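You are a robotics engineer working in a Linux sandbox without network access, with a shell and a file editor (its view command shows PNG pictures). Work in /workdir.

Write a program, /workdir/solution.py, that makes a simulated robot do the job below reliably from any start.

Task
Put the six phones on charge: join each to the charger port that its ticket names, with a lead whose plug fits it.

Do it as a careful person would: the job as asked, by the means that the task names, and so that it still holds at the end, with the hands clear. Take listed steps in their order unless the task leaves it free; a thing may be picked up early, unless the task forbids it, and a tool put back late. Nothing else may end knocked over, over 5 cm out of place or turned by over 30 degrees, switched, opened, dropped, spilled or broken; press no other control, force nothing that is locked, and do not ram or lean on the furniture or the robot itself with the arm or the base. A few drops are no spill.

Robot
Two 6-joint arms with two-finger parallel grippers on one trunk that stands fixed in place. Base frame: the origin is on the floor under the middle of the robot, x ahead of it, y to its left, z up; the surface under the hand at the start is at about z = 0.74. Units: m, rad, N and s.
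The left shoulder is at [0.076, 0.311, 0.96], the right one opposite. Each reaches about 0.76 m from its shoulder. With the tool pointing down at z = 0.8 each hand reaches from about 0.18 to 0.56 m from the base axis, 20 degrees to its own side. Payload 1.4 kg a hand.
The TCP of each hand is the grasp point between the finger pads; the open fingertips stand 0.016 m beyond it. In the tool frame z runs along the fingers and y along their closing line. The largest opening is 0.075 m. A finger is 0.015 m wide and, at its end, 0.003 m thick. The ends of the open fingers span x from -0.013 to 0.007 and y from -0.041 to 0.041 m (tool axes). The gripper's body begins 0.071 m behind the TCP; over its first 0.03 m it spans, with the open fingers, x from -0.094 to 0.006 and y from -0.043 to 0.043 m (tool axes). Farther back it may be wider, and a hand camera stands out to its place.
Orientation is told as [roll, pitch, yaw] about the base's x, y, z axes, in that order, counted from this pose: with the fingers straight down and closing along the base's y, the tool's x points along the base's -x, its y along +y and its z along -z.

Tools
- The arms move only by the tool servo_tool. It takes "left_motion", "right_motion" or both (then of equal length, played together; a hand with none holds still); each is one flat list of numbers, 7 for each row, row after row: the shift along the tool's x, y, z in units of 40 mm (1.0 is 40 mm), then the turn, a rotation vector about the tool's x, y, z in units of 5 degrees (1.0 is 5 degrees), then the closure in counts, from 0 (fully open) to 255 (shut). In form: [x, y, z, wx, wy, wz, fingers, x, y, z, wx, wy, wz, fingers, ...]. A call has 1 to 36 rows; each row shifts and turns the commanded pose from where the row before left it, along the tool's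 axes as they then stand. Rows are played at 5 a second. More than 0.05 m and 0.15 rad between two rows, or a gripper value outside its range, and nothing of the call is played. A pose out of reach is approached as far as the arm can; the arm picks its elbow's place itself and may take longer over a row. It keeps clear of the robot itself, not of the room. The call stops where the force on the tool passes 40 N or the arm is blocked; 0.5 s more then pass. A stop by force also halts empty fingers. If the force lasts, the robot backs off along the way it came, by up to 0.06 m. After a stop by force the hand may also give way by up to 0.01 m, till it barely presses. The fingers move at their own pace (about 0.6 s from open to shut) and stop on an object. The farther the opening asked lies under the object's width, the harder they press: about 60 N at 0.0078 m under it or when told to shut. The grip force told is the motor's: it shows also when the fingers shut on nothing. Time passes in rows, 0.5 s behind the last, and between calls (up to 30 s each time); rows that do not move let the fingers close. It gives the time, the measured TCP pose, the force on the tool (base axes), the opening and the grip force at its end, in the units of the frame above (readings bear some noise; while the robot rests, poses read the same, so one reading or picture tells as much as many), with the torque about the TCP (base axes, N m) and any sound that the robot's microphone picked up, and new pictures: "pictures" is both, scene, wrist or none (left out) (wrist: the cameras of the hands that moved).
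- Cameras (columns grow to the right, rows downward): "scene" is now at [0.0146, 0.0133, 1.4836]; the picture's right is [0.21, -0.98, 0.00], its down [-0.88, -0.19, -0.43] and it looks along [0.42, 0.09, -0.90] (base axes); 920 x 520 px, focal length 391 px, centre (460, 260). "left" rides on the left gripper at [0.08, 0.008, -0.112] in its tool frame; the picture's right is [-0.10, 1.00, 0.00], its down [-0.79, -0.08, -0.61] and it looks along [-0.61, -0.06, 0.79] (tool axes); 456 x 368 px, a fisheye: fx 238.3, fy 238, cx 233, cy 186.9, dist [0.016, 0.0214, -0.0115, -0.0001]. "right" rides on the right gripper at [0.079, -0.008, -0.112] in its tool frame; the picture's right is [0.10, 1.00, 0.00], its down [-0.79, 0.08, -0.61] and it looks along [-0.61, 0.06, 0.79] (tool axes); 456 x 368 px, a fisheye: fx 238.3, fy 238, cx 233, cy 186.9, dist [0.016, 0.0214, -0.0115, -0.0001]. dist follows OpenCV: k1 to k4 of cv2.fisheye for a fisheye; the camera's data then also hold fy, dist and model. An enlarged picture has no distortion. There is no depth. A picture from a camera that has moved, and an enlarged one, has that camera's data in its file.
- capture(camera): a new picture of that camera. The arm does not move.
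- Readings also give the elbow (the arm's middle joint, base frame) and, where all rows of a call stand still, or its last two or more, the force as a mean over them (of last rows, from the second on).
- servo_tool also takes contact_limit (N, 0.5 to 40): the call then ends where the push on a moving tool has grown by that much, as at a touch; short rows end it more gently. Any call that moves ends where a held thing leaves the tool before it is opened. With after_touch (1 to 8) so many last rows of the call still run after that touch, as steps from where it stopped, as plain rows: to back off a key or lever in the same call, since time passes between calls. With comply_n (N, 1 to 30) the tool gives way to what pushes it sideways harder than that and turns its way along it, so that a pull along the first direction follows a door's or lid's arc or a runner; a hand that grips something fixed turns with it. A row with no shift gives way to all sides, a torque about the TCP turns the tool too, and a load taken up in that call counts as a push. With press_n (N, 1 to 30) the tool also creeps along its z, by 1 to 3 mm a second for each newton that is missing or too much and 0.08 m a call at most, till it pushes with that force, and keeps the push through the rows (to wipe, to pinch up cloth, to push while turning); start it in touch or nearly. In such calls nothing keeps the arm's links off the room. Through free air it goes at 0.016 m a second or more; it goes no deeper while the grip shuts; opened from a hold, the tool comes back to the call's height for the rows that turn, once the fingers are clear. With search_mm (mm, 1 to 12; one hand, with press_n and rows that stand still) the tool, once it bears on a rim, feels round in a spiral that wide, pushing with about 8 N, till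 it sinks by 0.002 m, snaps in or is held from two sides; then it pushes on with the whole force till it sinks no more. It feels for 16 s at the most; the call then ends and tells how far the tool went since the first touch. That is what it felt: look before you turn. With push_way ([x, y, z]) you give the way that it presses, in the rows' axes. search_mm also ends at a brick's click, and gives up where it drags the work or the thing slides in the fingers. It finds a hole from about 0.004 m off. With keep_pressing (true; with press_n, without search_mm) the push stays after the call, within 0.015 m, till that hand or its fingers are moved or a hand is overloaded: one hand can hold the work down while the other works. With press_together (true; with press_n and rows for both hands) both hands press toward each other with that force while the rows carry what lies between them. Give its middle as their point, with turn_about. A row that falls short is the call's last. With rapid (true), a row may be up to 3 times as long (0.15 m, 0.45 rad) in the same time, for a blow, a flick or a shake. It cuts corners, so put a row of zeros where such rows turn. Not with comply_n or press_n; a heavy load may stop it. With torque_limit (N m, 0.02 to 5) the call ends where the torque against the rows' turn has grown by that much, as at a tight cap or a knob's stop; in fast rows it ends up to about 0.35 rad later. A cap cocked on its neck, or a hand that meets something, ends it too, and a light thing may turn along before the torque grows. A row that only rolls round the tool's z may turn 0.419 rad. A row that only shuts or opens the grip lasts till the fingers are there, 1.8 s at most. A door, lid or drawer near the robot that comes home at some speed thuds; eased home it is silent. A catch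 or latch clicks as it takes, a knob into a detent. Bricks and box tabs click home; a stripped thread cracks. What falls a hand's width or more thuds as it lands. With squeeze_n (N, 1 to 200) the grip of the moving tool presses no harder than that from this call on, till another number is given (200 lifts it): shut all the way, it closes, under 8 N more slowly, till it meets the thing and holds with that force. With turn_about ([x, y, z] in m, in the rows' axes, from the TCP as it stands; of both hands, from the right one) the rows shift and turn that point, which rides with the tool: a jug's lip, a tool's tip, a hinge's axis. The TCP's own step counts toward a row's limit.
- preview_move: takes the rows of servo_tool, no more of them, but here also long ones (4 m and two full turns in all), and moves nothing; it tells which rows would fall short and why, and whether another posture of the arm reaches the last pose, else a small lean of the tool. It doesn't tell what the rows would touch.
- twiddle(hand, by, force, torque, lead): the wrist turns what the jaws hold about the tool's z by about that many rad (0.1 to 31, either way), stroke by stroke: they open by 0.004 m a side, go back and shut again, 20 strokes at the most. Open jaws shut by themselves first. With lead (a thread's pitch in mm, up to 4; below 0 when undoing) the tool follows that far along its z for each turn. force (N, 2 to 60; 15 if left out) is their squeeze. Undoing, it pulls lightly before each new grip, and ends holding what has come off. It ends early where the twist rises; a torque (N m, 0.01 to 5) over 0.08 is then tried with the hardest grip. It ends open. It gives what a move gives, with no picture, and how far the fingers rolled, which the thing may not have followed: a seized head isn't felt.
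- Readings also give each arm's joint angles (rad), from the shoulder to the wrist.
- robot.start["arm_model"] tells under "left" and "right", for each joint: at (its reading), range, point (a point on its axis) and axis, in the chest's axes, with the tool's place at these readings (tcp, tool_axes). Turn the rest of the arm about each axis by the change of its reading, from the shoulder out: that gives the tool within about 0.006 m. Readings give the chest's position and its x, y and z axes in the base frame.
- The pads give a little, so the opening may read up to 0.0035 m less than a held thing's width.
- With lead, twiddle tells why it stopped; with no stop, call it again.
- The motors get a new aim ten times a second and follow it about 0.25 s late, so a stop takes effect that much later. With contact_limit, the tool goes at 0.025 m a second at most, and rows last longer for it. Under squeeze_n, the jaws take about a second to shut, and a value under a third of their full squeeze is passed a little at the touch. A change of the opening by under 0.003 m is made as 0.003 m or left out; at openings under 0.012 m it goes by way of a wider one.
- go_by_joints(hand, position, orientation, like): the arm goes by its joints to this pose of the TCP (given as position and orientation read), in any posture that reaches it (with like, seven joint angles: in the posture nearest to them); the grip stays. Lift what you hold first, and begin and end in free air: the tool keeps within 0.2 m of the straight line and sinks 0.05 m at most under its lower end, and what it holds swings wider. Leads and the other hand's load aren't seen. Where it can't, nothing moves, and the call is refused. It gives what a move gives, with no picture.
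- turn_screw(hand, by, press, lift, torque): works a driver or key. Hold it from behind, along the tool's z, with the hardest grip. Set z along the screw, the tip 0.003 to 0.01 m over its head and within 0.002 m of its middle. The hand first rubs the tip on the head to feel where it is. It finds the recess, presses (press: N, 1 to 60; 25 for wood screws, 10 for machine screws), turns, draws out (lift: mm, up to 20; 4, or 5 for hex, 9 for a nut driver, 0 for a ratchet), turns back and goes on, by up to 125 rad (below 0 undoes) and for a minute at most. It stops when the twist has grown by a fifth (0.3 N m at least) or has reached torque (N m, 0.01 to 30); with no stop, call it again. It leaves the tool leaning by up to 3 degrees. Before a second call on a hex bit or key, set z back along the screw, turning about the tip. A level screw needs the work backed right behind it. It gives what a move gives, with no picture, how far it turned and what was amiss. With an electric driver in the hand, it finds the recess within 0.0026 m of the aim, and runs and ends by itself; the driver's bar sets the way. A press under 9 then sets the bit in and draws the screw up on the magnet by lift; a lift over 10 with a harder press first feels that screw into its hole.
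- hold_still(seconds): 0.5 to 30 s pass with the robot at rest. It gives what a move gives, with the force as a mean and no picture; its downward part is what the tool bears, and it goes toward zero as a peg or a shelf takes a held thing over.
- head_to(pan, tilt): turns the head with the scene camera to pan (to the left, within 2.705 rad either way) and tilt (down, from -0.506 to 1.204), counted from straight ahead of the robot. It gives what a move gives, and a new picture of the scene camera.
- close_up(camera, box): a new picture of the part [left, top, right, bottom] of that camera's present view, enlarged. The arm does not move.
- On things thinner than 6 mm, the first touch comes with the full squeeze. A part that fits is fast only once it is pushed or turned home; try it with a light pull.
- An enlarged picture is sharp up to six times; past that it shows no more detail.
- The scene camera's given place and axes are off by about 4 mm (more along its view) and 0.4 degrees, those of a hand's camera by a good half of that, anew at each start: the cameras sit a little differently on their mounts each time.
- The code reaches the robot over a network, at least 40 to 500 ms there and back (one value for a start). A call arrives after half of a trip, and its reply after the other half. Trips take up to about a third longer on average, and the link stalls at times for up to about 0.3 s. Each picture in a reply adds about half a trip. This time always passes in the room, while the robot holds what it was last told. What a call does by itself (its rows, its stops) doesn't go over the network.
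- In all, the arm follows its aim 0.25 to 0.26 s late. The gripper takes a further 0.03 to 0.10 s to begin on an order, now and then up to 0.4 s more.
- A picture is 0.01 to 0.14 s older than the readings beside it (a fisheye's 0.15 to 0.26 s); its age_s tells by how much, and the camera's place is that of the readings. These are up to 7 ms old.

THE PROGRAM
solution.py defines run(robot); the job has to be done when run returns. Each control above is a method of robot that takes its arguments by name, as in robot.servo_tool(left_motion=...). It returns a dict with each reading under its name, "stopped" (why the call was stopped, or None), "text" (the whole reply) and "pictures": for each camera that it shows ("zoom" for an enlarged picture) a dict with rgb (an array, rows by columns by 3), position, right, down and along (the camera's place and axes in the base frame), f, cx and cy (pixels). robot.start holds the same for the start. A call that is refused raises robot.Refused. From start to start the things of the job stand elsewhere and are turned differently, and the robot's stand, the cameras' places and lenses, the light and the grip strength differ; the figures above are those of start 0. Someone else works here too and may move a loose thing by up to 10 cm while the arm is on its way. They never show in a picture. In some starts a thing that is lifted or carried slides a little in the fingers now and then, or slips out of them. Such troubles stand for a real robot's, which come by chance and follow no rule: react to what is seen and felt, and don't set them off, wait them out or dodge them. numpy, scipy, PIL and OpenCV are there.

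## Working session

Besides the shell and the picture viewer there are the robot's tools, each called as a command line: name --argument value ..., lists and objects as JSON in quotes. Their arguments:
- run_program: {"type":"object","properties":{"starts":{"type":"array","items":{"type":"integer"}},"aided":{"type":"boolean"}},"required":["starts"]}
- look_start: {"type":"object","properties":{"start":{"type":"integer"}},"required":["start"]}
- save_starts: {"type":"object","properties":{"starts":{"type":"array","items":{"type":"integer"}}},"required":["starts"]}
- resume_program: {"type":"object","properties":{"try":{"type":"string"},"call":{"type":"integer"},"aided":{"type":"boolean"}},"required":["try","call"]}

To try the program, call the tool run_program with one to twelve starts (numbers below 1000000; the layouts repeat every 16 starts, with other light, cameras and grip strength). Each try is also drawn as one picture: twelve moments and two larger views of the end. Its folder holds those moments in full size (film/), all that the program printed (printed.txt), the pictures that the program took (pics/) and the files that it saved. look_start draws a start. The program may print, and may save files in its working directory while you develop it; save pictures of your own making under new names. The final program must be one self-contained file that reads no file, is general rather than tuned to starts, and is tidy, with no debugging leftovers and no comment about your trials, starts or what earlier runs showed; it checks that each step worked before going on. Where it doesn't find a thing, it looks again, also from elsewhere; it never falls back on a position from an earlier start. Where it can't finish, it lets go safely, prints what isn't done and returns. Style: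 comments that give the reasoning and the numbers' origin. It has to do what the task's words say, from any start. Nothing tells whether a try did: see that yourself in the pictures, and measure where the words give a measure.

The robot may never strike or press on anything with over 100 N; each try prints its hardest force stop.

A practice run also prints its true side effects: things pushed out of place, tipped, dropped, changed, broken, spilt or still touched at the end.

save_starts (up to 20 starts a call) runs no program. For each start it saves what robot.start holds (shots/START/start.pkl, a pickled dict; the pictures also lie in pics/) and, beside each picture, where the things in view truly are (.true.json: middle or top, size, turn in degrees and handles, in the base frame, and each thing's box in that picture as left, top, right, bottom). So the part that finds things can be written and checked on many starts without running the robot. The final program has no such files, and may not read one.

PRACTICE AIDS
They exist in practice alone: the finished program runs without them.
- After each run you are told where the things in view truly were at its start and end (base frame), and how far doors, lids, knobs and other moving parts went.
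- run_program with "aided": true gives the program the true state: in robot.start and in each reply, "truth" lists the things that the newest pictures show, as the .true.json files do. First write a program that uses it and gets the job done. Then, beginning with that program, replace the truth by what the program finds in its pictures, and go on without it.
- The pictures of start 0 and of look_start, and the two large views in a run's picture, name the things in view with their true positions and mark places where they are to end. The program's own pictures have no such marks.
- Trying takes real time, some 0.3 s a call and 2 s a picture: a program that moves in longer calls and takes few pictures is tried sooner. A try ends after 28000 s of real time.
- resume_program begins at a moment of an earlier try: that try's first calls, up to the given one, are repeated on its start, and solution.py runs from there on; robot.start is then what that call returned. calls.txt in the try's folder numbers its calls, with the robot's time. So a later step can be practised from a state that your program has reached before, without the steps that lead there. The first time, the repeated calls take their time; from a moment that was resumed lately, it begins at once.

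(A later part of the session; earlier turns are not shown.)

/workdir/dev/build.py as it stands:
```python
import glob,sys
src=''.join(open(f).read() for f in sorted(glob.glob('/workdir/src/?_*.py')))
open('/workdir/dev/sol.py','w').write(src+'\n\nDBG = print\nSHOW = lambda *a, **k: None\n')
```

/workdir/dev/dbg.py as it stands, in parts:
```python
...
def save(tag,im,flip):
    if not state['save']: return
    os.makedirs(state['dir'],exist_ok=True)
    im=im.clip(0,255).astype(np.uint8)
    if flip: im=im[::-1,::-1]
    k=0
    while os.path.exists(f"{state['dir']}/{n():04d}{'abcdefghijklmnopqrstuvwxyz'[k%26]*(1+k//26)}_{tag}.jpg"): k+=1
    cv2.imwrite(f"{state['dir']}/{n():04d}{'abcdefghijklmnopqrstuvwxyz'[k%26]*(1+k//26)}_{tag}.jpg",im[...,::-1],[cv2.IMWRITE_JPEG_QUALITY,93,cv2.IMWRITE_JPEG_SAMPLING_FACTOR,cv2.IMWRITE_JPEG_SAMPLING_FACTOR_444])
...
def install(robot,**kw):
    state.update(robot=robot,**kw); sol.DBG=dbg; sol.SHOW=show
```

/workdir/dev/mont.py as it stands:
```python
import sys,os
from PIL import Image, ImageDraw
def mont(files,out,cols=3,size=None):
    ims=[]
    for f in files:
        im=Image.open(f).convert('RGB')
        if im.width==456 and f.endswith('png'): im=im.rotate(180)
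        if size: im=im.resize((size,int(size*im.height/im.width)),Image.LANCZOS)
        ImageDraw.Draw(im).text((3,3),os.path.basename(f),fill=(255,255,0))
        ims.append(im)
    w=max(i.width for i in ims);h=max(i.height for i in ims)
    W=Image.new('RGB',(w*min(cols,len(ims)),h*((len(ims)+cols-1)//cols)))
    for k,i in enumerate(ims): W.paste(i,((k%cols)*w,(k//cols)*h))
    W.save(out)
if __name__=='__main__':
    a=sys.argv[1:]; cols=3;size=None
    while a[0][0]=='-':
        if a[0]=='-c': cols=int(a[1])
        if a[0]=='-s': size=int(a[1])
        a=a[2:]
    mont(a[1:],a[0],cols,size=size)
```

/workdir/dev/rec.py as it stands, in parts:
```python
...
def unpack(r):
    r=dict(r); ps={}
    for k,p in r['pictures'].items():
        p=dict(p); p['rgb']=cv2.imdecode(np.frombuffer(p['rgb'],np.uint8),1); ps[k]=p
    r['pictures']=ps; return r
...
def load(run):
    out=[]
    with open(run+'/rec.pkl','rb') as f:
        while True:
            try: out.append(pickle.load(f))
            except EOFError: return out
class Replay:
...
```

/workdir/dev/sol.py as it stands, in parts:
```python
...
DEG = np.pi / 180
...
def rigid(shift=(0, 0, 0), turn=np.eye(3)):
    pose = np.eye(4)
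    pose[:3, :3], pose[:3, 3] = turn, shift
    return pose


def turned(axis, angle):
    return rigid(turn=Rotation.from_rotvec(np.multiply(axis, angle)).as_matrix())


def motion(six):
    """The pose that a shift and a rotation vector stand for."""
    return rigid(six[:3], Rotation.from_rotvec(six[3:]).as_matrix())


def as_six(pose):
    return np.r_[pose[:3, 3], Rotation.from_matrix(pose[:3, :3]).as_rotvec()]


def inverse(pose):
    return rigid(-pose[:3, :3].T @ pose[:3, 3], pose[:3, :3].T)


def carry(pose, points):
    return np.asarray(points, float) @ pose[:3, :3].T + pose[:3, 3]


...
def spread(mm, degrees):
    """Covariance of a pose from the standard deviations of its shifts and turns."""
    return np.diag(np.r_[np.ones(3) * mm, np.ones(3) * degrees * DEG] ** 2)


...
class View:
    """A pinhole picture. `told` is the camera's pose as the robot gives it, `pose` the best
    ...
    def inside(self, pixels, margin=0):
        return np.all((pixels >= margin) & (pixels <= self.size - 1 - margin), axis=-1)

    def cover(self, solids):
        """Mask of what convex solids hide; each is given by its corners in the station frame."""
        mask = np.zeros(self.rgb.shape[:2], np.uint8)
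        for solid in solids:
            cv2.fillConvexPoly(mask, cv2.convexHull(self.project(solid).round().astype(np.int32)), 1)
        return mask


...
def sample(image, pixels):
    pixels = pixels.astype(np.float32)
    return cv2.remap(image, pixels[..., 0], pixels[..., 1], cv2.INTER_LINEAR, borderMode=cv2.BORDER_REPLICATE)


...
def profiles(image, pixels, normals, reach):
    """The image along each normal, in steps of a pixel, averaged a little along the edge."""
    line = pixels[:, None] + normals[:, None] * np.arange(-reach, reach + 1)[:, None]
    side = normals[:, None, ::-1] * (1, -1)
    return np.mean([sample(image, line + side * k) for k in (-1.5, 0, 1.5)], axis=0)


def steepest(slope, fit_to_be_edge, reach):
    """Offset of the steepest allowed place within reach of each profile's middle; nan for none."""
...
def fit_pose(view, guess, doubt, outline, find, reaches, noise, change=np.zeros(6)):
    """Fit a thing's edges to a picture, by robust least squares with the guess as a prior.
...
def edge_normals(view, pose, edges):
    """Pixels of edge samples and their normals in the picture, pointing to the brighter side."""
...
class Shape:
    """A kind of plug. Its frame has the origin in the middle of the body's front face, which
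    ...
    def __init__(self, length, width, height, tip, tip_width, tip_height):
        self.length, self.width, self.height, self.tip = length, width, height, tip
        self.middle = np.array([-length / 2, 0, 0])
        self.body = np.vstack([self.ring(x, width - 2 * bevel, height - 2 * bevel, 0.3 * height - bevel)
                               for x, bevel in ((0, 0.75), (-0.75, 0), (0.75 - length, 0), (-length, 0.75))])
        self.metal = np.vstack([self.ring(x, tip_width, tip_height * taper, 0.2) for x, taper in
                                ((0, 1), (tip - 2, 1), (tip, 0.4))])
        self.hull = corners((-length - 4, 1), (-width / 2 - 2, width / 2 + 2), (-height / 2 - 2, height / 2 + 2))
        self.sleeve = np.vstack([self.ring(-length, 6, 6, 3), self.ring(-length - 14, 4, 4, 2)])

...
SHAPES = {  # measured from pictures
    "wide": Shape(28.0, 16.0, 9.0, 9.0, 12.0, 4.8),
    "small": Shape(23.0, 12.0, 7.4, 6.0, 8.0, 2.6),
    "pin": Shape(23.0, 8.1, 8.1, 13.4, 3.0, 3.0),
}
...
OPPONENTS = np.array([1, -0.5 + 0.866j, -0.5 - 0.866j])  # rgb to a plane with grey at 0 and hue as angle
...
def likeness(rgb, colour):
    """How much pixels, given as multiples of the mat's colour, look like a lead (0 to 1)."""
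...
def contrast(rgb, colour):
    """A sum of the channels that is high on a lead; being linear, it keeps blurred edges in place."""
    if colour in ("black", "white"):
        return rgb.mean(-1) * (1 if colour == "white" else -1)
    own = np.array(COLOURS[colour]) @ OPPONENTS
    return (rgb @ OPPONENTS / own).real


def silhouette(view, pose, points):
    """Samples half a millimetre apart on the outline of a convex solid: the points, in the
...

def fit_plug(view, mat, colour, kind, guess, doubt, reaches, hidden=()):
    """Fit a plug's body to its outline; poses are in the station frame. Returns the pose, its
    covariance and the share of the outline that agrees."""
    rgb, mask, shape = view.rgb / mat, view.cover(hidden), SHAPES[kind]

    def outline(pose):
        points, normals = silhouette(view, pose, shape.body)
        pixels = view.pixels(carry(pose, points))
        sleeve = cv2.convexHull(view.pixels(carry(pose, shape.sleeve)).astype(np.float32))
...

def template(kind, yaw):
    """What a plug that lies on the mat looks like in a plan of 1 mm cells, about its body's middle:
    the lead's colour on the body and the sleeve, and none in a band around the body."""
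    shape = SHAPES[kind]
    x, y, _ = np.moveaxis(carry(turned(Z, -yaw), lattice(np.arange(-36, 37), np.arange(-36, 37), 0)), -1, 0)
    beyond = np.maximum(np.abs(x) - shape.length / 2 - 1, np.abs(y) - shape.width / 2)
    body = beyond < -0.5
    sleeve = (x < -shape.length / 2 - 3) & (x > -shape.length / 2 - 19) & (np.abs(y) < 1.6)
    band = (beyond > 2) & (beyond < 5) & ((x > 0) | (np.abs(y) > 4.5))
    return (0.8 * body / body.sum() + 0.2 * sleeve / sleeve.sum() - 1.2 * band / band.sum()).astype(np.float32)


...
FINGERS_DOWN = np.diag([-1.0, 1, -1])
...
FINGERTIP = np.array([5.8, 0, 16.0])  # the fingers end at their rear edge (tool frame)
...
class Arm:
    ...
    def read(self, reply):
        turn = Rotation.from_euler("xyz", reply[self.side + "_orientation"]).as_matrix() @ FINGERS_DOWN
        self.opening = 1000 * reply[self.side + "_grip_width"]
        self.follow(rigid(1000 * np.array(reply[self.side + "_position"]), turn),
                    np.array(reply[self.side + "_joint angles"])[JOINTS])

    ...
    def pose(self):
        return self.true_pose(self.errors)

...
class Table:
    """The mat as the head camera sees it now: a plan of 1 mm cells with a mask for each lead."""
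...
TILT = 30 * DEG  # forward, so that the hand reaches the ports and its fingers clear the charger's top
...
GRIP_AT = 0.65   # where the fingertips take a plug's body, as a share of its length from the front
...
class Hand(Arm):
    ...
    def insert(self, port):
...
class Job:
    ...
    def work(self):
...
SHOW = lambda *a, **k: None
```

View /workdir/v/a.png

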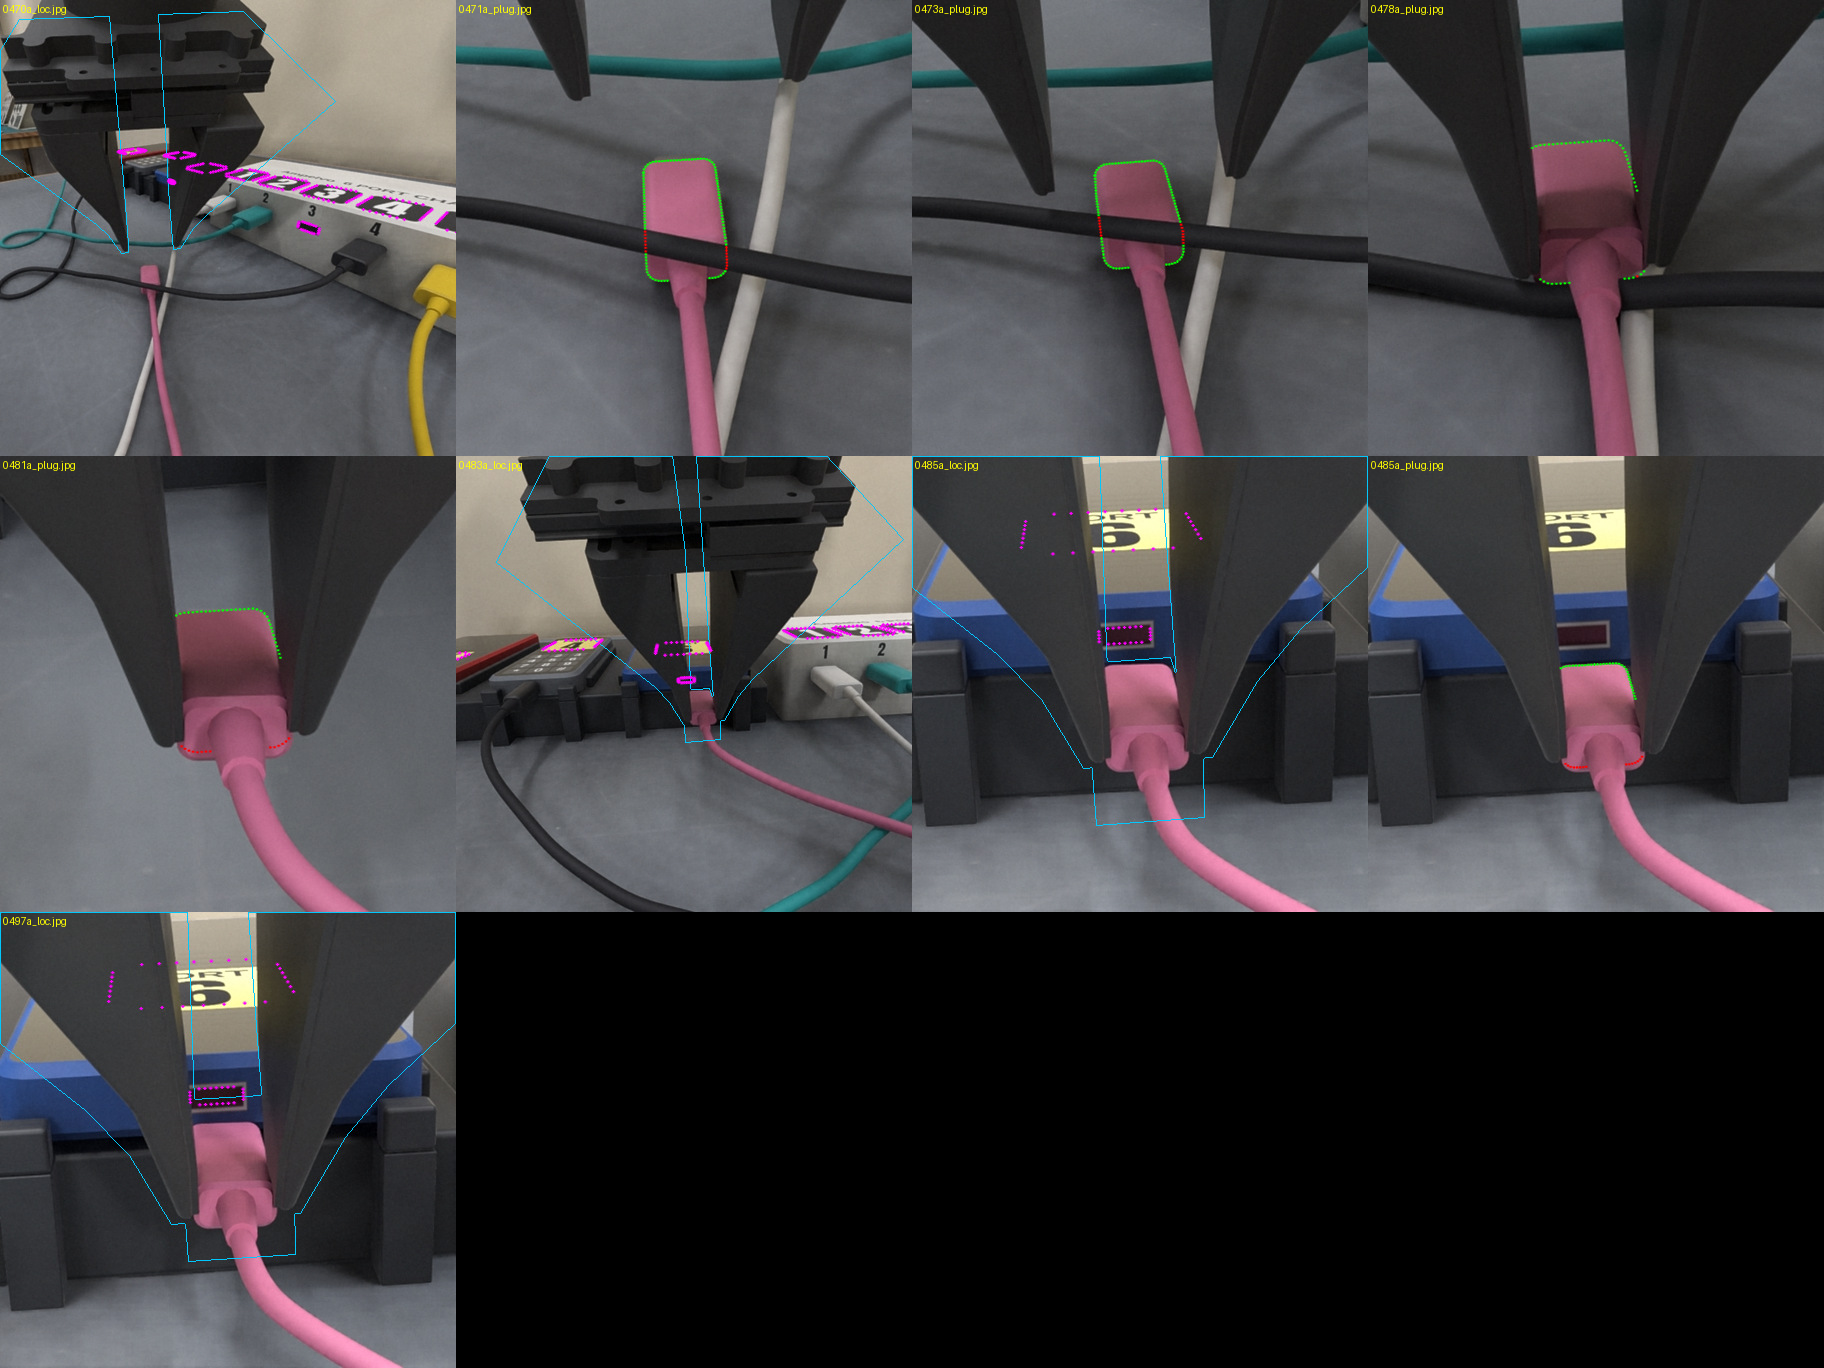

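```bash
cd /workdir; cat > dev/t13.py <<'E'
import sys,re,cv2,numpy as np; sys.path.insert(0,'dev')
from rec import load,unpack
ims=[]
for run in sys.argv[1:]:
    L=load(run); k=0
    for line in open(run+'/printed.txt'):
        m=re.match(r'\[(\d+)\] (MOVE|in hand)',line)
        if not m: continue
        if m[2]=='MOVE': k=0; continue
        k+=1
        if k==2:
            im=unpack(L[int(m[1])][2])['pictures']['zoom']['rgb'][::-1,::-1,::-1][60:400,70:390].copy()
            cv2.putText(im,run[-1]+' '+m[1]+' '+line.split()[4],(3,14),0,.5,(0,255,255)); ims.append(im)
ims=ims[:18]
while len(ims)%6: ims.append(0*ims[0])
cv2.imwrite('v/a.png',np.vstack([np.hstack(ims[i:i+6]) for i in range(0,len(ims),6)]))
E
python3 dev/t13.py runs/025_start3 runs/025_start2
```

```text
(no output)
```

View /workdir/v/a.png

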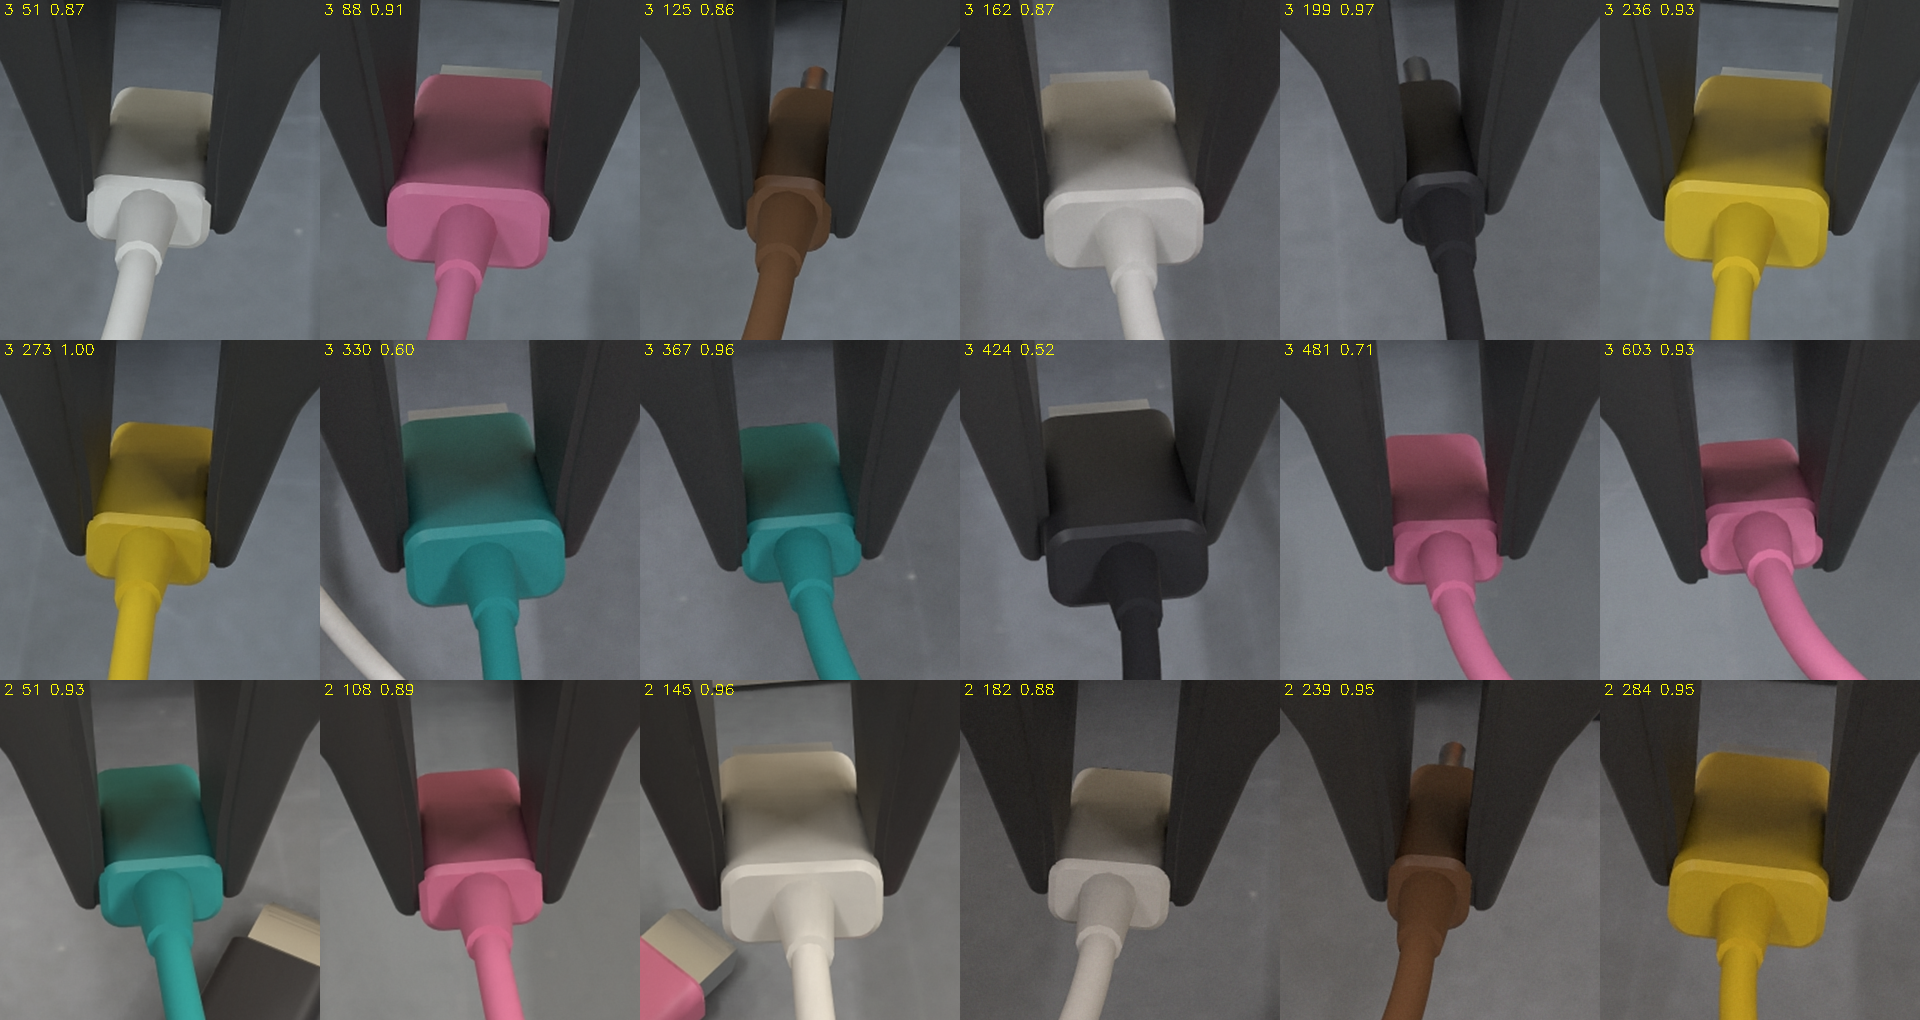

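```bash
cd /workdir; grep -E '^\[(37|441)\] black' runs/025_start[02]/printed.txt | cut -c1-260; python3 dev/mont.py -c 2 v/a.png runs/025_start2/ov/{0037,0441,0478,0556}a_plan.jpg runs/025_start0/ov/{0296,0467}a_plan.jpg;  python3 dev/mont.py -c 4 v/b.png runs/025_start2/ov/04{44,45,52,55}a_*.jpg; python3 - <<'E'
from PIL import Image
a,b=Image.open('/workdir/v/a.png'),Image.open('/workdir/v/b.png')
w=Image.new('RGB',(a.width,a.height+b.height)); w.paste(a,(0,0)); w.paste(b,(0,a.height)); w.save('/workdir/v/a.png')
E
```

```text
runs/025_start0/printed.txt:[37] black [('wide', 1.21, [-32.0, 322.0], -8), ('pin', 1.15, [-251.0, 309.0], 152), ('pin', 0.87, [-234.0, 348.0], 171), ('pin', 0.81, [-194.0, 344.0], -6), ('wide', 0.81, [-39.0, 282.0], -7)]
runs/025_start2/printed.txt:[37] black [('wide', 1.33, [-77.0, 325.0], -32), ('pin', 0.91, [-198.0, 399.0], 145), ('pin', 0.88, [-234.0, 367.0], 152), ('pin', 0.84, [-171.0, 379.0], -38), ('wide', 0.75, [-97.0, 284.0], -33)]
runs/025_start2/printed.txt:[441] black [('wide', 1.03, [-85.0, 331.0], -34), ('pin', 0.89, [-206.0, 405.0], 146), ('pin', 0.85, [-186.0, 391.0], -36), ('pin', 0.84, [-171.0, 379.0], -38), ('wide', 0.72, [-109.0, 291.0], -30)]
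```

View /workdir/v/a.png

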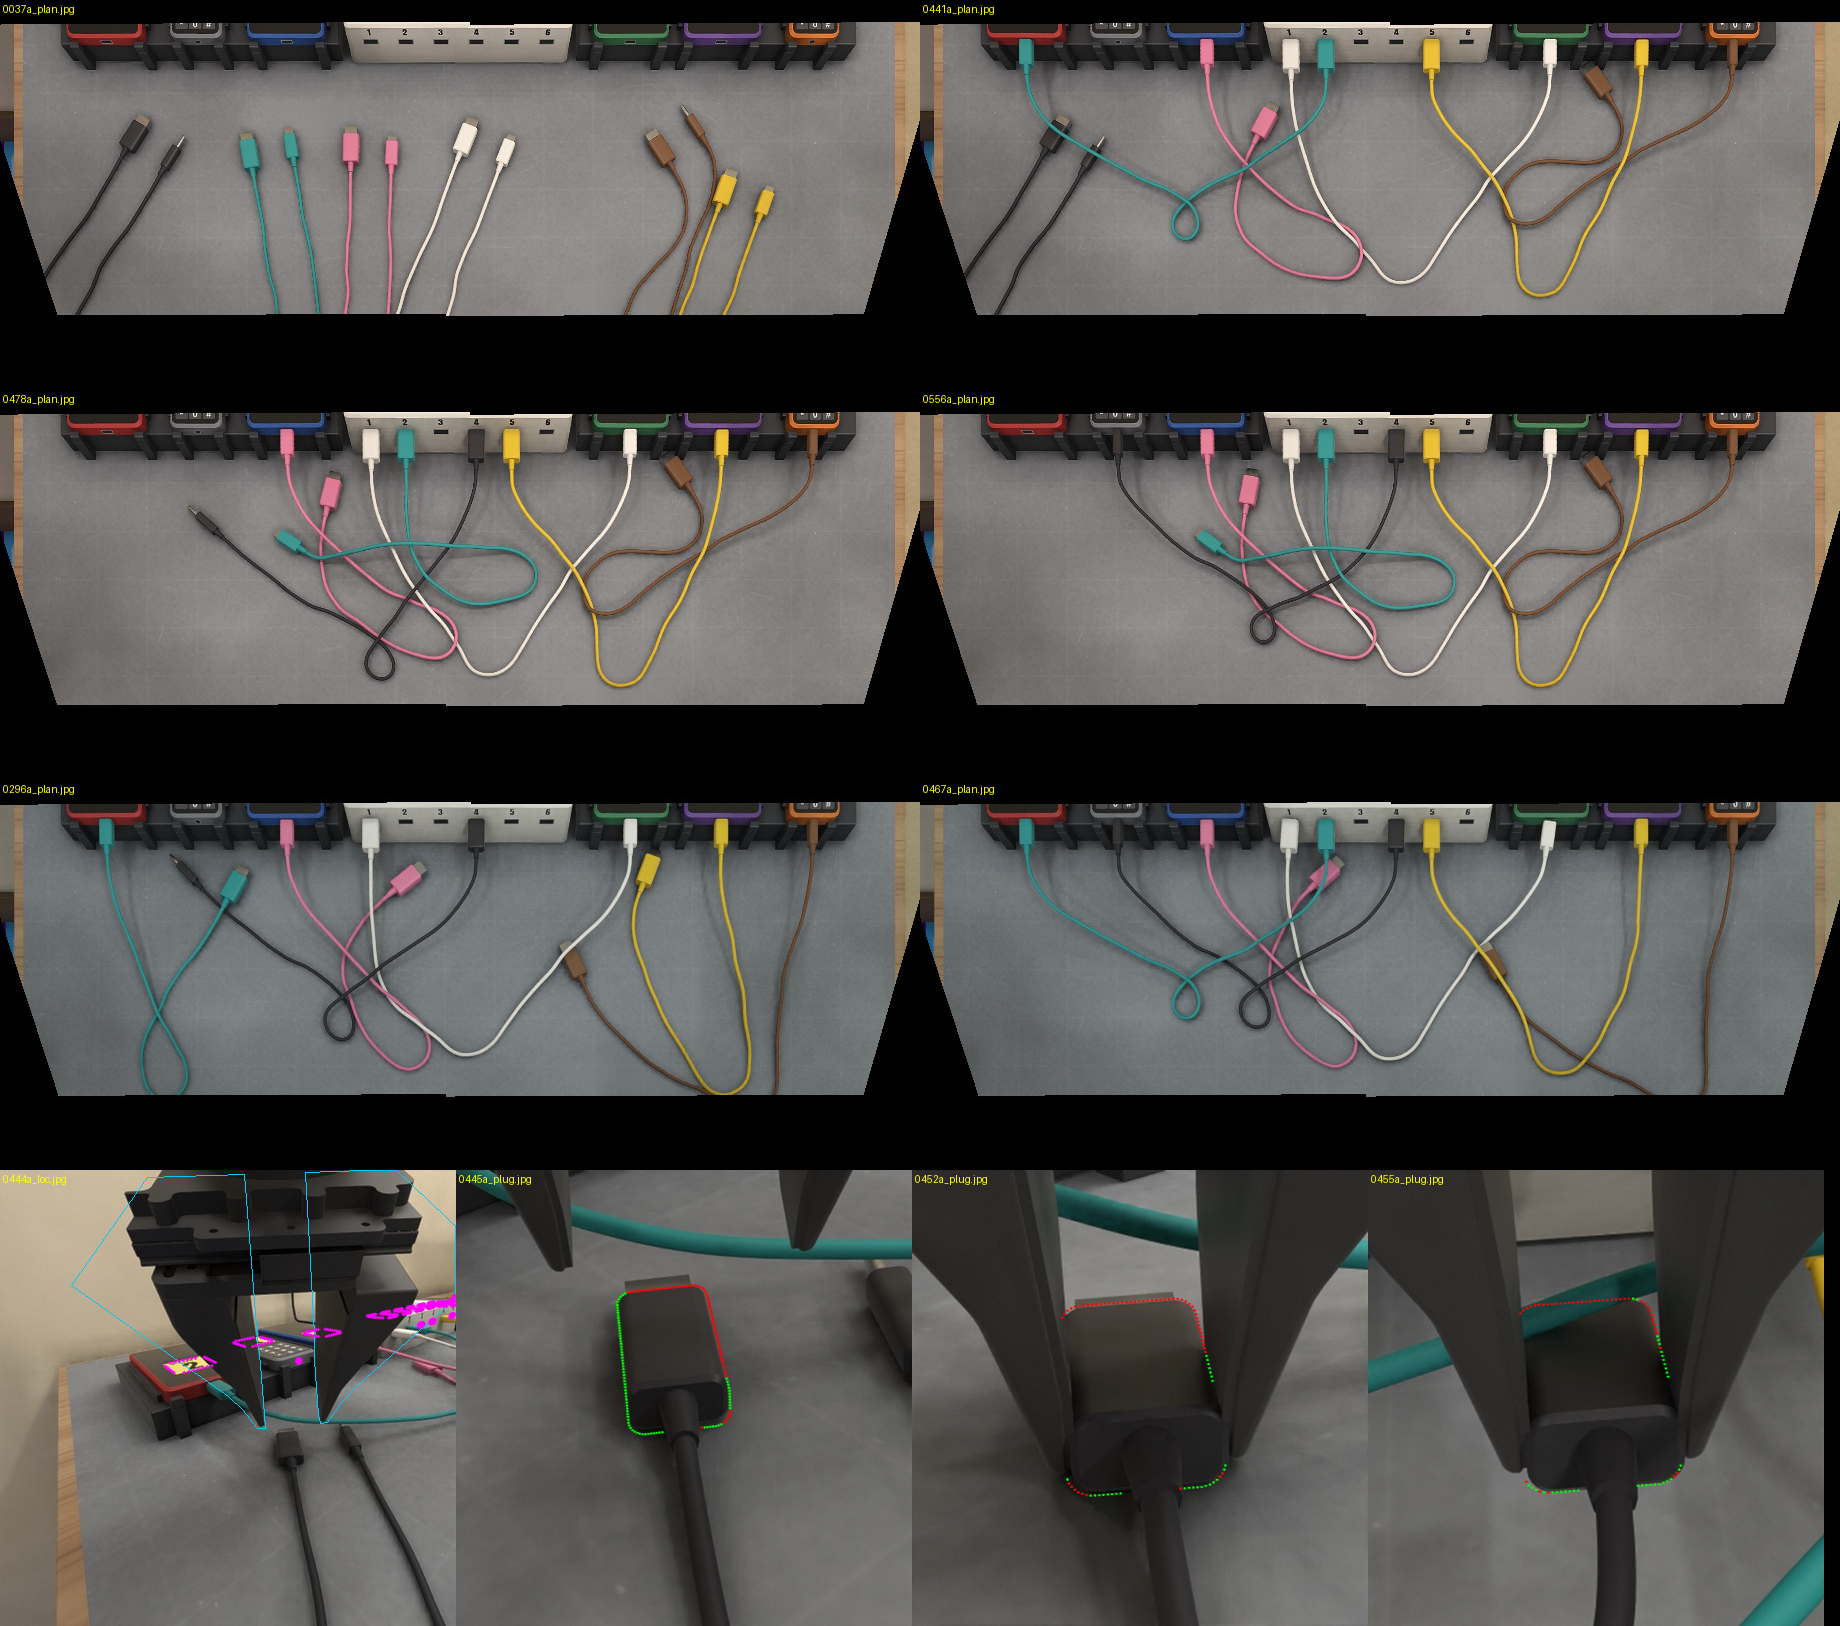

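```bash
cd /workdir; cp -r src dev/src025; cp dev/sol.py dev/sol025.py
cat > dev/t14.py <<'E'
# harvest fit_plug calls and Table inputs by replaying old runs with the old code
import sys,pickle,io,contextlib; sys.path.insert(0,'dev')
import sol025 as S, rec, numpy as np, cv2
def pv(v): return dict(png=cv2.imencode('.png',v.rgb.astype(np.uint8))[1],f=v.f,centre=v.centre,size=v.size,pose=v.pose.copy(),told=v.told)
for run in sys.argv[1:]:
    R=rec.Replay(run); out=[]; S.DBG=lambda *a:None
    of=getattr(S,'_of',S.fit_plug); S._of=of
    def fp(view,mat,colour,kind,guess,doubt,reaches,hidden=()):
        r=of(view,mat,colour,kind,guess,doubt,reaches,hidden)
        if view.size[0]<500:
            h=[h for h in J.hands if h.mat is mat][0]
            out.append(('fit',R.n,pv(view),mat,colour,kind,guess,doubt,reaches,list(hidden),r,h.pose,h.side))
        return r
    S.fit_plug=fp
    oi=getattr(S,'_oi',S.Table.__init__); S._oi=oi
    def ti(self,head,spots):
        oi(self,head,spots); st=head.station
        out.append(('table',R.n,[pv(v) for v in self.views],[(p.name,p.kind,p.place[1],p.colour) for p in st.phones+st.charger],st.tickets))
    S.Table.__init__=ti
    J=S.Job(R)
    try: J.work()
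    except BaseException as e: print('end',repr(e))
    pickle.dump(out,open('dev/h_'+run.split('/')[-1]+'.pkl','wb')); print(run,len(out),R.n)
E
(python3 dev/t14.py runs/025_start0 runs/025_start1 & python3 dev/t14.py runs/025_start2 runs/025_start3; wait)
```

```text
end Setback('the arm was stopped')
runs/025_start0 75 480
runs/025_start1 48 300
runs/025_start2 86 556
runs/025_start3 94 646
```

```bash
cd /workdir; python3 - <<'E'
s=open('src/d_plugs.py').read()
a=s.index('def fit_plug'); b=s.index('def template')
s=s[:a]+'''def fit_plug(view, mat, colour, kind, guess, doubt, reaches, hidden=(), shaded=False):
    """Fit a plug's body to its outline; poses are in the station frame. Returns the pose, its
    covariance and the share of the outline that agrees. Where the hand shades the plug's top, the
    crease between that and the light rear face is fitted too; it tells pitch from distance."""
    rgb, mask, shape = view.rgb / mat, view.cover(hidden), SHAPES[kind]

    def outline(pose):
        points, normals = silhouette(view, pose, shape.body)
        pixels = view.pixels(carry(pose, points))
        sleeve = cv2.convexHull(view.pixels(carry(pose, shape.sleeve)).astype(np.float32))
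        keep = view.inside(pixels, 3) & (sample(mask, pixels[None])[0] == 0)
        keep &= [cv2.pointPolygonTest(sleeve, pixel, False) < 0 for pixel in pixels]
        crease = shape.crease if shaded else shape.crease[:0]
        return (np.vstack([points[keep], crease[:, :3]]),
                np.vstack([normals[keep], edge_normals(view, pose, crease)[1]]),
                np.r_[np.ones(keep.sum(), bool), np.zeros(len(crease), bool)])

    def find(pixels, normals, outside, reach):
        line = profiles(rgb, pixels, normals, reach + 4)
        slope = -ndimage.gaussian_filter1d(contrast(line, colour), 1.0, order=1)
        inner, outer = np.roll(line, 3, 1), np.roll(line, -3, 1)
        light, grey = inner.mean(-1), np.abs(inner @ OPPONENTS) < 0.3 * inner.mean(-1)
        if colour == "white":  # shade dims it to the mat's grey, and gloss lifts black nearly as far
            fits = grey & (light > 0.6)
        elif colour == "black":
            fits = grey & (light < 0.9) & (light < 0.88 * outer.mean(-1))
        else:
            fits = (likeness(inner, colour) > 0.4) & (contrast(outer, colour) < 0.6 * contrast(inner, colour))
        rise = ndimage.gaussian_filter1d(np.log(line.mean(-1) + 0.2), 1.0, order=1)
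        rise *= (likeness(inner, colour) > 0.4) | grey & (colour in ("black", "white"))
        return np.where(outside, steepest(slope, fits & (slope > 0.015), reach), steepest(rise, rise > 0.012, reach))

    change, left, points, agree = fit_pose(view, inverse(view.pose) @ guess, doubt, outline, find, reaches, 0.5)
    SHOW('plug', view, guess @ motion(change), points, agree)
    return guess @ motion(change), left, agree.mean() if len(agree) else 0.0


'''+s[b:]
s=s.replace('''        self.sleeve =''','''        self.crease = np.array([[0.75 - length, y, height / 2, *-X, *Y, 1]
                                for y in np.linspace(-1, 1, 16) * (width / 2 - 0.3 * height)])
        self.sleeve =''',1)
open('src/d_plugs.py','w').write(s)
E
python3 dev/build.py
cat > dev/hv.py <<'E'
import pickle,glob,cv2,numpy as np,sol
def view(d):
    v=sol.View.__new__(sol.View); v.rgb=cv2.imdecode(d['png'],1).astype(np.float32)
    for k in('f','centre','size','pose','told'): setattr(v,k,d[k])
    return v
def items(kind,pat='*'):
    for f in sorted(glob.glob(f'/workdir/dev/h_{pat}.pkl')):
        for it in pickle.load(open(f,'rb')):
            if it[0]==kind: yield (f.split('_')[-1][5:-4],)+it[1:]
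E
cat > dev/t15.py <<'E'
import sys; sys.path.insert(0,'dev')
import sol,hv,dbg,shutil; from sol import *
class R: n=0
shutil.rmtree('v/ov',ignore_errors=True); dbg.install(R,dir='v/ov')
k=0
for run,n,v,mat,colour,kind,guess,doubt,reaches,hidden,r,tool,side in hv.items('fit'):
    if not hidden: k=0; continue
    k+=1
    if k!=2: continue
    R.n=int(run)*1000+n; v=hv.view(v); sh=SHAPES[kind]
    flat=tool@rigid(FINGERTIP)@rigid(turn=FINGERS_DOWN)@turned(Y,TILT)
    def show(p):
        q=inverse(flat)@p; return np.r_[carry(q,sh.middle)+(sh.length*(.5-GRIP_AT),0,-sh.height/2),as_six(q)[3:]/DEG,carry(q,X*sh.tip)[2]-sh.height/2]
    p,c,share=fit_plug(v,mat,colour,kind,guess,spread((4,.3,3),(3,5,1.5)),(4,2.5,1.5,.8,.5,.5),hidden,True)
    np.set_printoptions(precision=1,suppress=True,linewidth=200,formatter={'float':'{:5.1f}'.format})
    print(R.n,side[0],colour[:3],kind[:3],'old %.2f'%r[2],show(r[0]),'new %.2f'%share,show(p),'sd',np.sqrt(np.diag(c))[[0,2]])
E
python3 dev/t15.py
```

```text
51 r yel sma old 0.98 [  3.3  -0.2   0.4   0.0  -2.0   0.5   1.0] new 0.96 [  2.0  -0.4   1.2   0.3  -1.0   0.9   1.5] sd [  1.9   0.9]
88 r bro pin old 0.83 [  2.1  -0.2   0.4   0.3  -2.0   0.1   1.3] new 0.87 [  2.4  -0.4   0.5   0.4  -0.9   0.8   0.9] sd [  2.4   1.1]
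125 l whi wid old 0.66 [  1.4   0.1   0.4  -0.1   1.1   0.2  -0.0] new 0.90 [  2.4   0.1   0.4   0.2  -1.9   0.6   1.2] sd [  1.3   0.7]
162 l pin sma old 0.88 [  3.3  -0.0   0.9  -0.1  -1.6  -0.3   1.3] new 0.94 [  1.0   0.2   2.1  -0.4  -0.2  -0.6   2.2] sd [  2.0   0.9]
199 r whi sma old 0.91 [  4.3  -0.2   0.6  -0.0  -1.1   0.6   0.9] new 0.89 [  3.9  -0.3   0.9   0.1  -1.0   1.0   1.1] sd [  1.9   0.9]
236 l bla wid old 0.87 [ -0.6   0.3   0.1  -0.2   0.0  -0.5   0.1] new 0.94 [ -0.7   0.1   0.2  -0.2   0.7   0.1  -0.1] sd [  1.3   0.6]
273 l tea sma old 1.00 [  2.1   0.1   0.4  -0.1  -1.4  -0.3   0.9] new 1.00 [  0.2   0.2   1.5  -0.1  -0.5  -0.4   1.6] sd [  1.8   0.9]
310 r yel wid old 0.94 [  1.9  -0.2   0.2   0.0   0.1  -0.1   0.2] new 0.95 [  1.9  -0.2   0.2  -0.0  -0.1  -0.1   0.2] sd [  1.3   0.6]
387 l bla pin old 0.97 [  1.6   0.2   0.6  -0.6  -3.1  -0.1   1.9] new 0.86 [  1.3   0.3   1.1  -0.7  -0.7  -0.4   1.4] sd [  2.4   1.1]
444 l tea wid old 0.87 [ -0.8   0.2   0.3   3.0   3.7  -1.0  -1.2] new 0.88 [  1.1   0.1  -0.8   3.3   2.6  -0.9  -1.8] sd [  1.4   0.6]
1071 r yel wid old 0.93 [ -0.0  -0.2   0.1   0.2   0.3  -0.1  -0.1] new 0.94 [ -0.0  -0.2   0.1   0.4   0.2  -0.1   0.0] sd [  1.2   0.6]
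1108 l whi wid old 0.68 [  3.4   0.0   0.6  -0.2   0.7   0.0   0.4] new 0.88 [  4.6   0.0   0.5   0.0  -2.4   0.4   1.5] sd [  1.4   0.7]
1165 r yel sma old 1.00 [  4.6  -0.1   0.8  -0.0  -2.6   0.4   1.6] new 0.94 [  2.8  -0.3   1.9   0.2  -1.1   0.9   2.2] sd [  2.3   1.1]
1202 l bla pin old 0.91 [  2.7   0.2   0.8  -0.4  -2.4  -0.3   1.9] new 0.84 [  2.2   0.3   1.2  -0.5  -1.3  -0.7   1.8] sd [  2.5   1.2]
1257 r whi sma old 0.93 [  2.0  -0.2   0.5   0.3  -1.7   0.4   1.1] new 0.96 [  1.0  -0.3   1.2   0.4  -0.9   0.8   1.5] sd [  1.8   0.9]
2051 l tea sma old 0.93 [  2.4   0.0   0.6   0.2  -1.4  -0.4   1.0] new 0.94 [  1.1   0.1   1.3   0.1  -0.7  -0.5   1.5] sd [  1.8   0.9]
2108 l pin sma old 0.89 [  2.7   0.0   0.7   0.2  -1.4  -0.3   1.1] new 0.93 [  0.6   0.1   1.9   0.1  -0.3  -0.3   2.0] sd [  1.8   0.9]
2145 l whi wid old 0.96 [  0.8   0.0   0.4   1.4   0.8  -0.6   0.0] new 0.96 [  2.9  -0.2  -0.8   2.1  -0.3  -0.4  -0.7] sd [  1.4   0.6]
2182 r whi sma old 0.88 [  1.7  -0.3   0.4  -0.2  -0.6   0.4   0.5] new 0.88 [  2.0  -0.3   0.2   0.1  -0.8   0.7   0.5] sd [  1.7   0.9]
2239 r bro pin old 0.95 [  2.1  -0.2   0.6   0.2  -2.3   0.1   1.6] new 0.89 [  2.1  -0.4   0.8   0.6  -1.1   0.8   1.3] sd [  2.4   1.2]
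2284 r yel wid old 0.95 [ -0.3  -0.2  -0.5   1.5   1.2   0.8  -0.9] new 0.94 [  1.4  -0.1  -1.5   2.0   0.4   0.8  -1.6] sd [  1.3   0.6]
2341 l tea wid old 0.69 [ -0.2   0.0   0.2   0.2   1.2  -0.0  -0.3] new 0.76 [  0.9  -0.0  -0.4   0.4   0.5  -0.0  -0.6] sd [  1.3   0.6]
2378 r yel sma old 0.90 [  6.8   0.0   0.4  -0.1  -2.4  -0.5   1.1] new 0.88 [  6.7   0.1   0.6  -0.3  -2.0  -0.8   1.2] sd [  1.9   0.9]
2455 l bla wid old 0.44 [  3.1   0.3   0.7   0.1  -0.4  -0.5   0.9] new 0.64 [  3.7   0.1   0.3   0.2   0.2  -0.0   0.3] sd [  1.4   0.8]
2492 l bla pin old 0.95 [  0.8   0.1   0.4  -0.7  -2.4   0.2   1.5] new 0.92 [ -0.3   0.2   1.2  -0.8  -0.6   0.0   1.5] sd [  2.4   1.1]
3051 r whi sma old 0.87 [  3.2  -0.3   0.5   0.3  -1.2   0.5   0.9] new 0.90 [  2.9  -0.5   0.7   0.6  -0.9   1.1   1.0] sd [  1.9   0.9]
3088 r pin wid old 0.91 [  2.2  -0.2   0.3  -0.5  -0.7   0.6   0.6] new 0.93 [  2.4  -0.2   0.2  -0.5  -1.1   0.6   0.6] sd [  1.3   0.6]
3125 r bro pin old 0.86 [  2.9  -0.3   0.7   0.3  -1.9   0.3   1.5] new 0.84 [  3.0  -0.4   0.8   0.6  -0.9   0.9   1.2] sd [  2.5   1.1]
3162 l whi wid old 0.87 [  2.1   0.0   0.4   1.8  -2.2   0.0   1.2] new 0.87 [  2.1   0.0   0.4   2.6  -2.5   0.2   1.4] sd [  1.3   0.7]
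3199 l bla pin old 0.97 [  1.8   0.1   0.3  -0.3  -2.4   0.1   1.4] new 0.83 [  1.3   0.2   0.9  -0.4  -0.9  -0.4   1.2] sd [  2.4   1.1]
3236 r yel wid old 0.93 [  1.0  -0.3   0.1  -0.2   0.6   0.2  -0.2] new 0.94 [  1.4  -0.2  -0.1  -0.1   0.3   0.2  -0.2] sd [  1.3   0.6]
3273 r yel sma old 1.00 [  2.6  -0.2   0.4   0.2  -2.0   0.3   1.0] new 0.99 [  0.9  -0.4   1.4   0.3  -0.9   0.6   1.7] sd [  1.8   0.9]
3330 l tea wid old 0.60 [  0.7   0.0   0.4   0.0   1.0  -0.1  -0.0] new 0.65 [  1.6  -0.0  -0.1   0.2   0.3  -0.0  -0.2] sd [  1.3   0.7]
3367 l tea sma old 0.96 [  3.6   0.1   0.5   0.2  -1.0  -0.3   0.8] new 0.98 [  2.6   0.2   1.1  -0.0  -0.6  -0.6   1.3] sd [  1.8   0.9]
3424 l bla wid old 0.52 [ -2.1   0.3   1.4  -0.7  -5.2   0.4   3.5] new 0.95 [ -1.6   0.1   0.3   0.1   0.5   0.5   0.1] sd [  1.2   0.6]
3481 l pin sma old 0.71 [  2.2   0.3   1.1   1.0   5.1  -0.7  -0.5] new 1.00 [  2.8   0.3   0.1   2.6   1.2  -0.7  -0.2] sd [  1.7   0.8]
3603 l pin sma old 0.93 [  1.6   0.1   2.6  -0.4   8.8  -0.4  -0.0] new 0.97 [  0.0   0.1   3.5   0.0   8.7  -0.5   0.8] sd [  2.1   0.6]
```

```bash
cd /workdir; grep -o '"name": "[a-z]* \(wide\|small\|pin\) plug"[^}]*' shots/3/pics/*scene*.true.json 2>/dev/null | head -0; python3 - <<'E'
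import json,glob
f=glob.glob('/workdir/shots/3/pics/*scene*true.json')[0]; d=json.load(open(f))
d=d if isinstance(d,list) else list(d.values())[0]
for t in d[:6]: print(t)
E
cat > dev/t16.py <<'E'
import sys; sys.path.insert(0,'dev')
import sol,hv; from sol import *
data=[];k=0
for run,n,v,mat,colour,kind,guess,doubt,reaches,hidden,r,tool,side in hv.items('fit'):
    if not hidden: k=0; continue
    k+=1
    if k==2 and int(run)*1000+n not in(444,2145,2284,3162,3481,3603,2455): data.append((hv.view(v),mat,colour,kind,guess,hidden,tool))
np.set_printoptions(precision=2,suppress=True,linewidth=200)
def ev(kind,dims):
    old=SHAPES[kind]; sh=SHAPES[kind]=Shape(*dims,old.tip,3,3); out=[]
    for v,mat,colour,k,guess,hidden,tool in data:
        if k!=kind: continue
        flat=tool@rigid(FINGERTIP)@rigid(turn=FINGERS_DOWN)@turned(Y,TILT)
        p,c,share=fit_plug(v,mat,colour,kind,guess,spread((4,.3,3),(3,5,1.5)),(2.5,1.5,.8,.5,.5),hidden,True)
        q=inverse(flat)@p; m=carry(q,sh.middle)
        out.append([m[0]+sh.length*(.5-GRIP_AT),m[2]-sh.height/2,as_six(q)[4]/DEG,share])
    out=np.array(out); print(kind,dims,'x,z,pitch,share',np.mean(out,0),'sd',out.std(0))
for kind,L in (('wide',[(28,16,9),(28,16,8.8),(28,16,9.2),(28.3,16,9)]),('small',[(23,12,7.4),(23,12,7.1),(23,12,7.7),(23.5,12.2,7.4),(24,12.2,7.4),(24,12.2,7.7),(24,12.2,7.1)]),('pin',[(23,8.1,8.1),(23,8.1,7.8),(23,8.1,8.4),(23.5,8.3,8.3),(24,8.3,8.3),(24,8.2,8.2)])):
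    for d in L: ev(kind,d)
E
python3 dev/t16.py
```

```text
wide (28, 16, 9) x,z,pitch,share [ 1.29  0.13 -0.3   0.88] sd [1.68 0.26 1.03 0.09]
wide (28, 16, 8.8) x,z,pitch,share [ 0.37  0.74 -0.19  0.88] sd [1.6  0.3  1.   0.09]
wide (28, 16, 9.2) x,z,pitch,share [ 2.2  -0.48 -0.43  0.88] sd [1.78 0.19 1.09 0.1 ]
wide (28.3, 16, 9) x,z,pitch,share [ 1.44  0.04 -0.02  0.88] sd [1.66 0.25 1.02 0.09]
small (23, 12, 7.4) x,z,pitch,share [ 2.1   1.23 -0.83  0.93] sd [1.67 0.52 0.41 0.04]
small (23, 12, 7.1) x,z,pitch,share [ 2.13  1.51 -0.82  0.88] sd [1.96 0.42 0.45 0.05]
small (23, 12, 7.7) x,z,pitch,share [ 3.21  0.42 -1.05  0.95] sd [1.39 0.53 0.36 0.04]
small (23.5, 12.2, 7.4) x,z,pitch,share [ 2.41  1.03 -0.26  0.95] sd [1.48 0.52 0.34 0.04]
small (24, 12.2, 7.4) x,z,pitch,share [2.48 0.95 0.33 0.95] sd [1.42 0.55 0.33 0.04]
small (24, 12.2, 7.7) x,z,pitch,share [3.81 0.04 0.1  0.96] sd [1.38 0.48 0.33 0.04]
small (24, 12.2, 7.1) x,z,pitch,share [1.82 1.56 0.45 0.93] sd [1.75 0.4  0.39 0.04]
pin (23, 8.1, 8.1) x,z,pitch,share [ 1.73  0.92 -0.91  0.87] sd [1.01 0.23 0.23 0.03]
pin (23, 8.1, 7.8) x,z,pitch,share [ 1.99  1.08 -0.94  0.84] sd [0.9  0.19 0.21 0.03]
pin (23, 8.1, 8.4) x,z,pitch,share [ 1.76  0.62 -0.94  0.92] sd [0.93 0.16 0.23 0.02]
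pin (23.5, 8.3, 8.3) x,z,pitch,share [ 1.81  0.63 -0.28  0.9 ] sd [1.04 0.2  0.27 0.03]
pin (24, 8.3, 8.3) x,z,pitch,share [1.8  0.59 0.29 0.9 ] sd [0.88 0.18 0.25 0.03]
pin (24, 8.2, 8.2) x,z,pitch,share [1.37 0.9  0.38 0.91] sd [0.98 0.23 0.21 0.03]Traceback (most recent call last):
  File "<stdin>", line 4, in <module>
TypeError: 'float' object is not subscriptable
```

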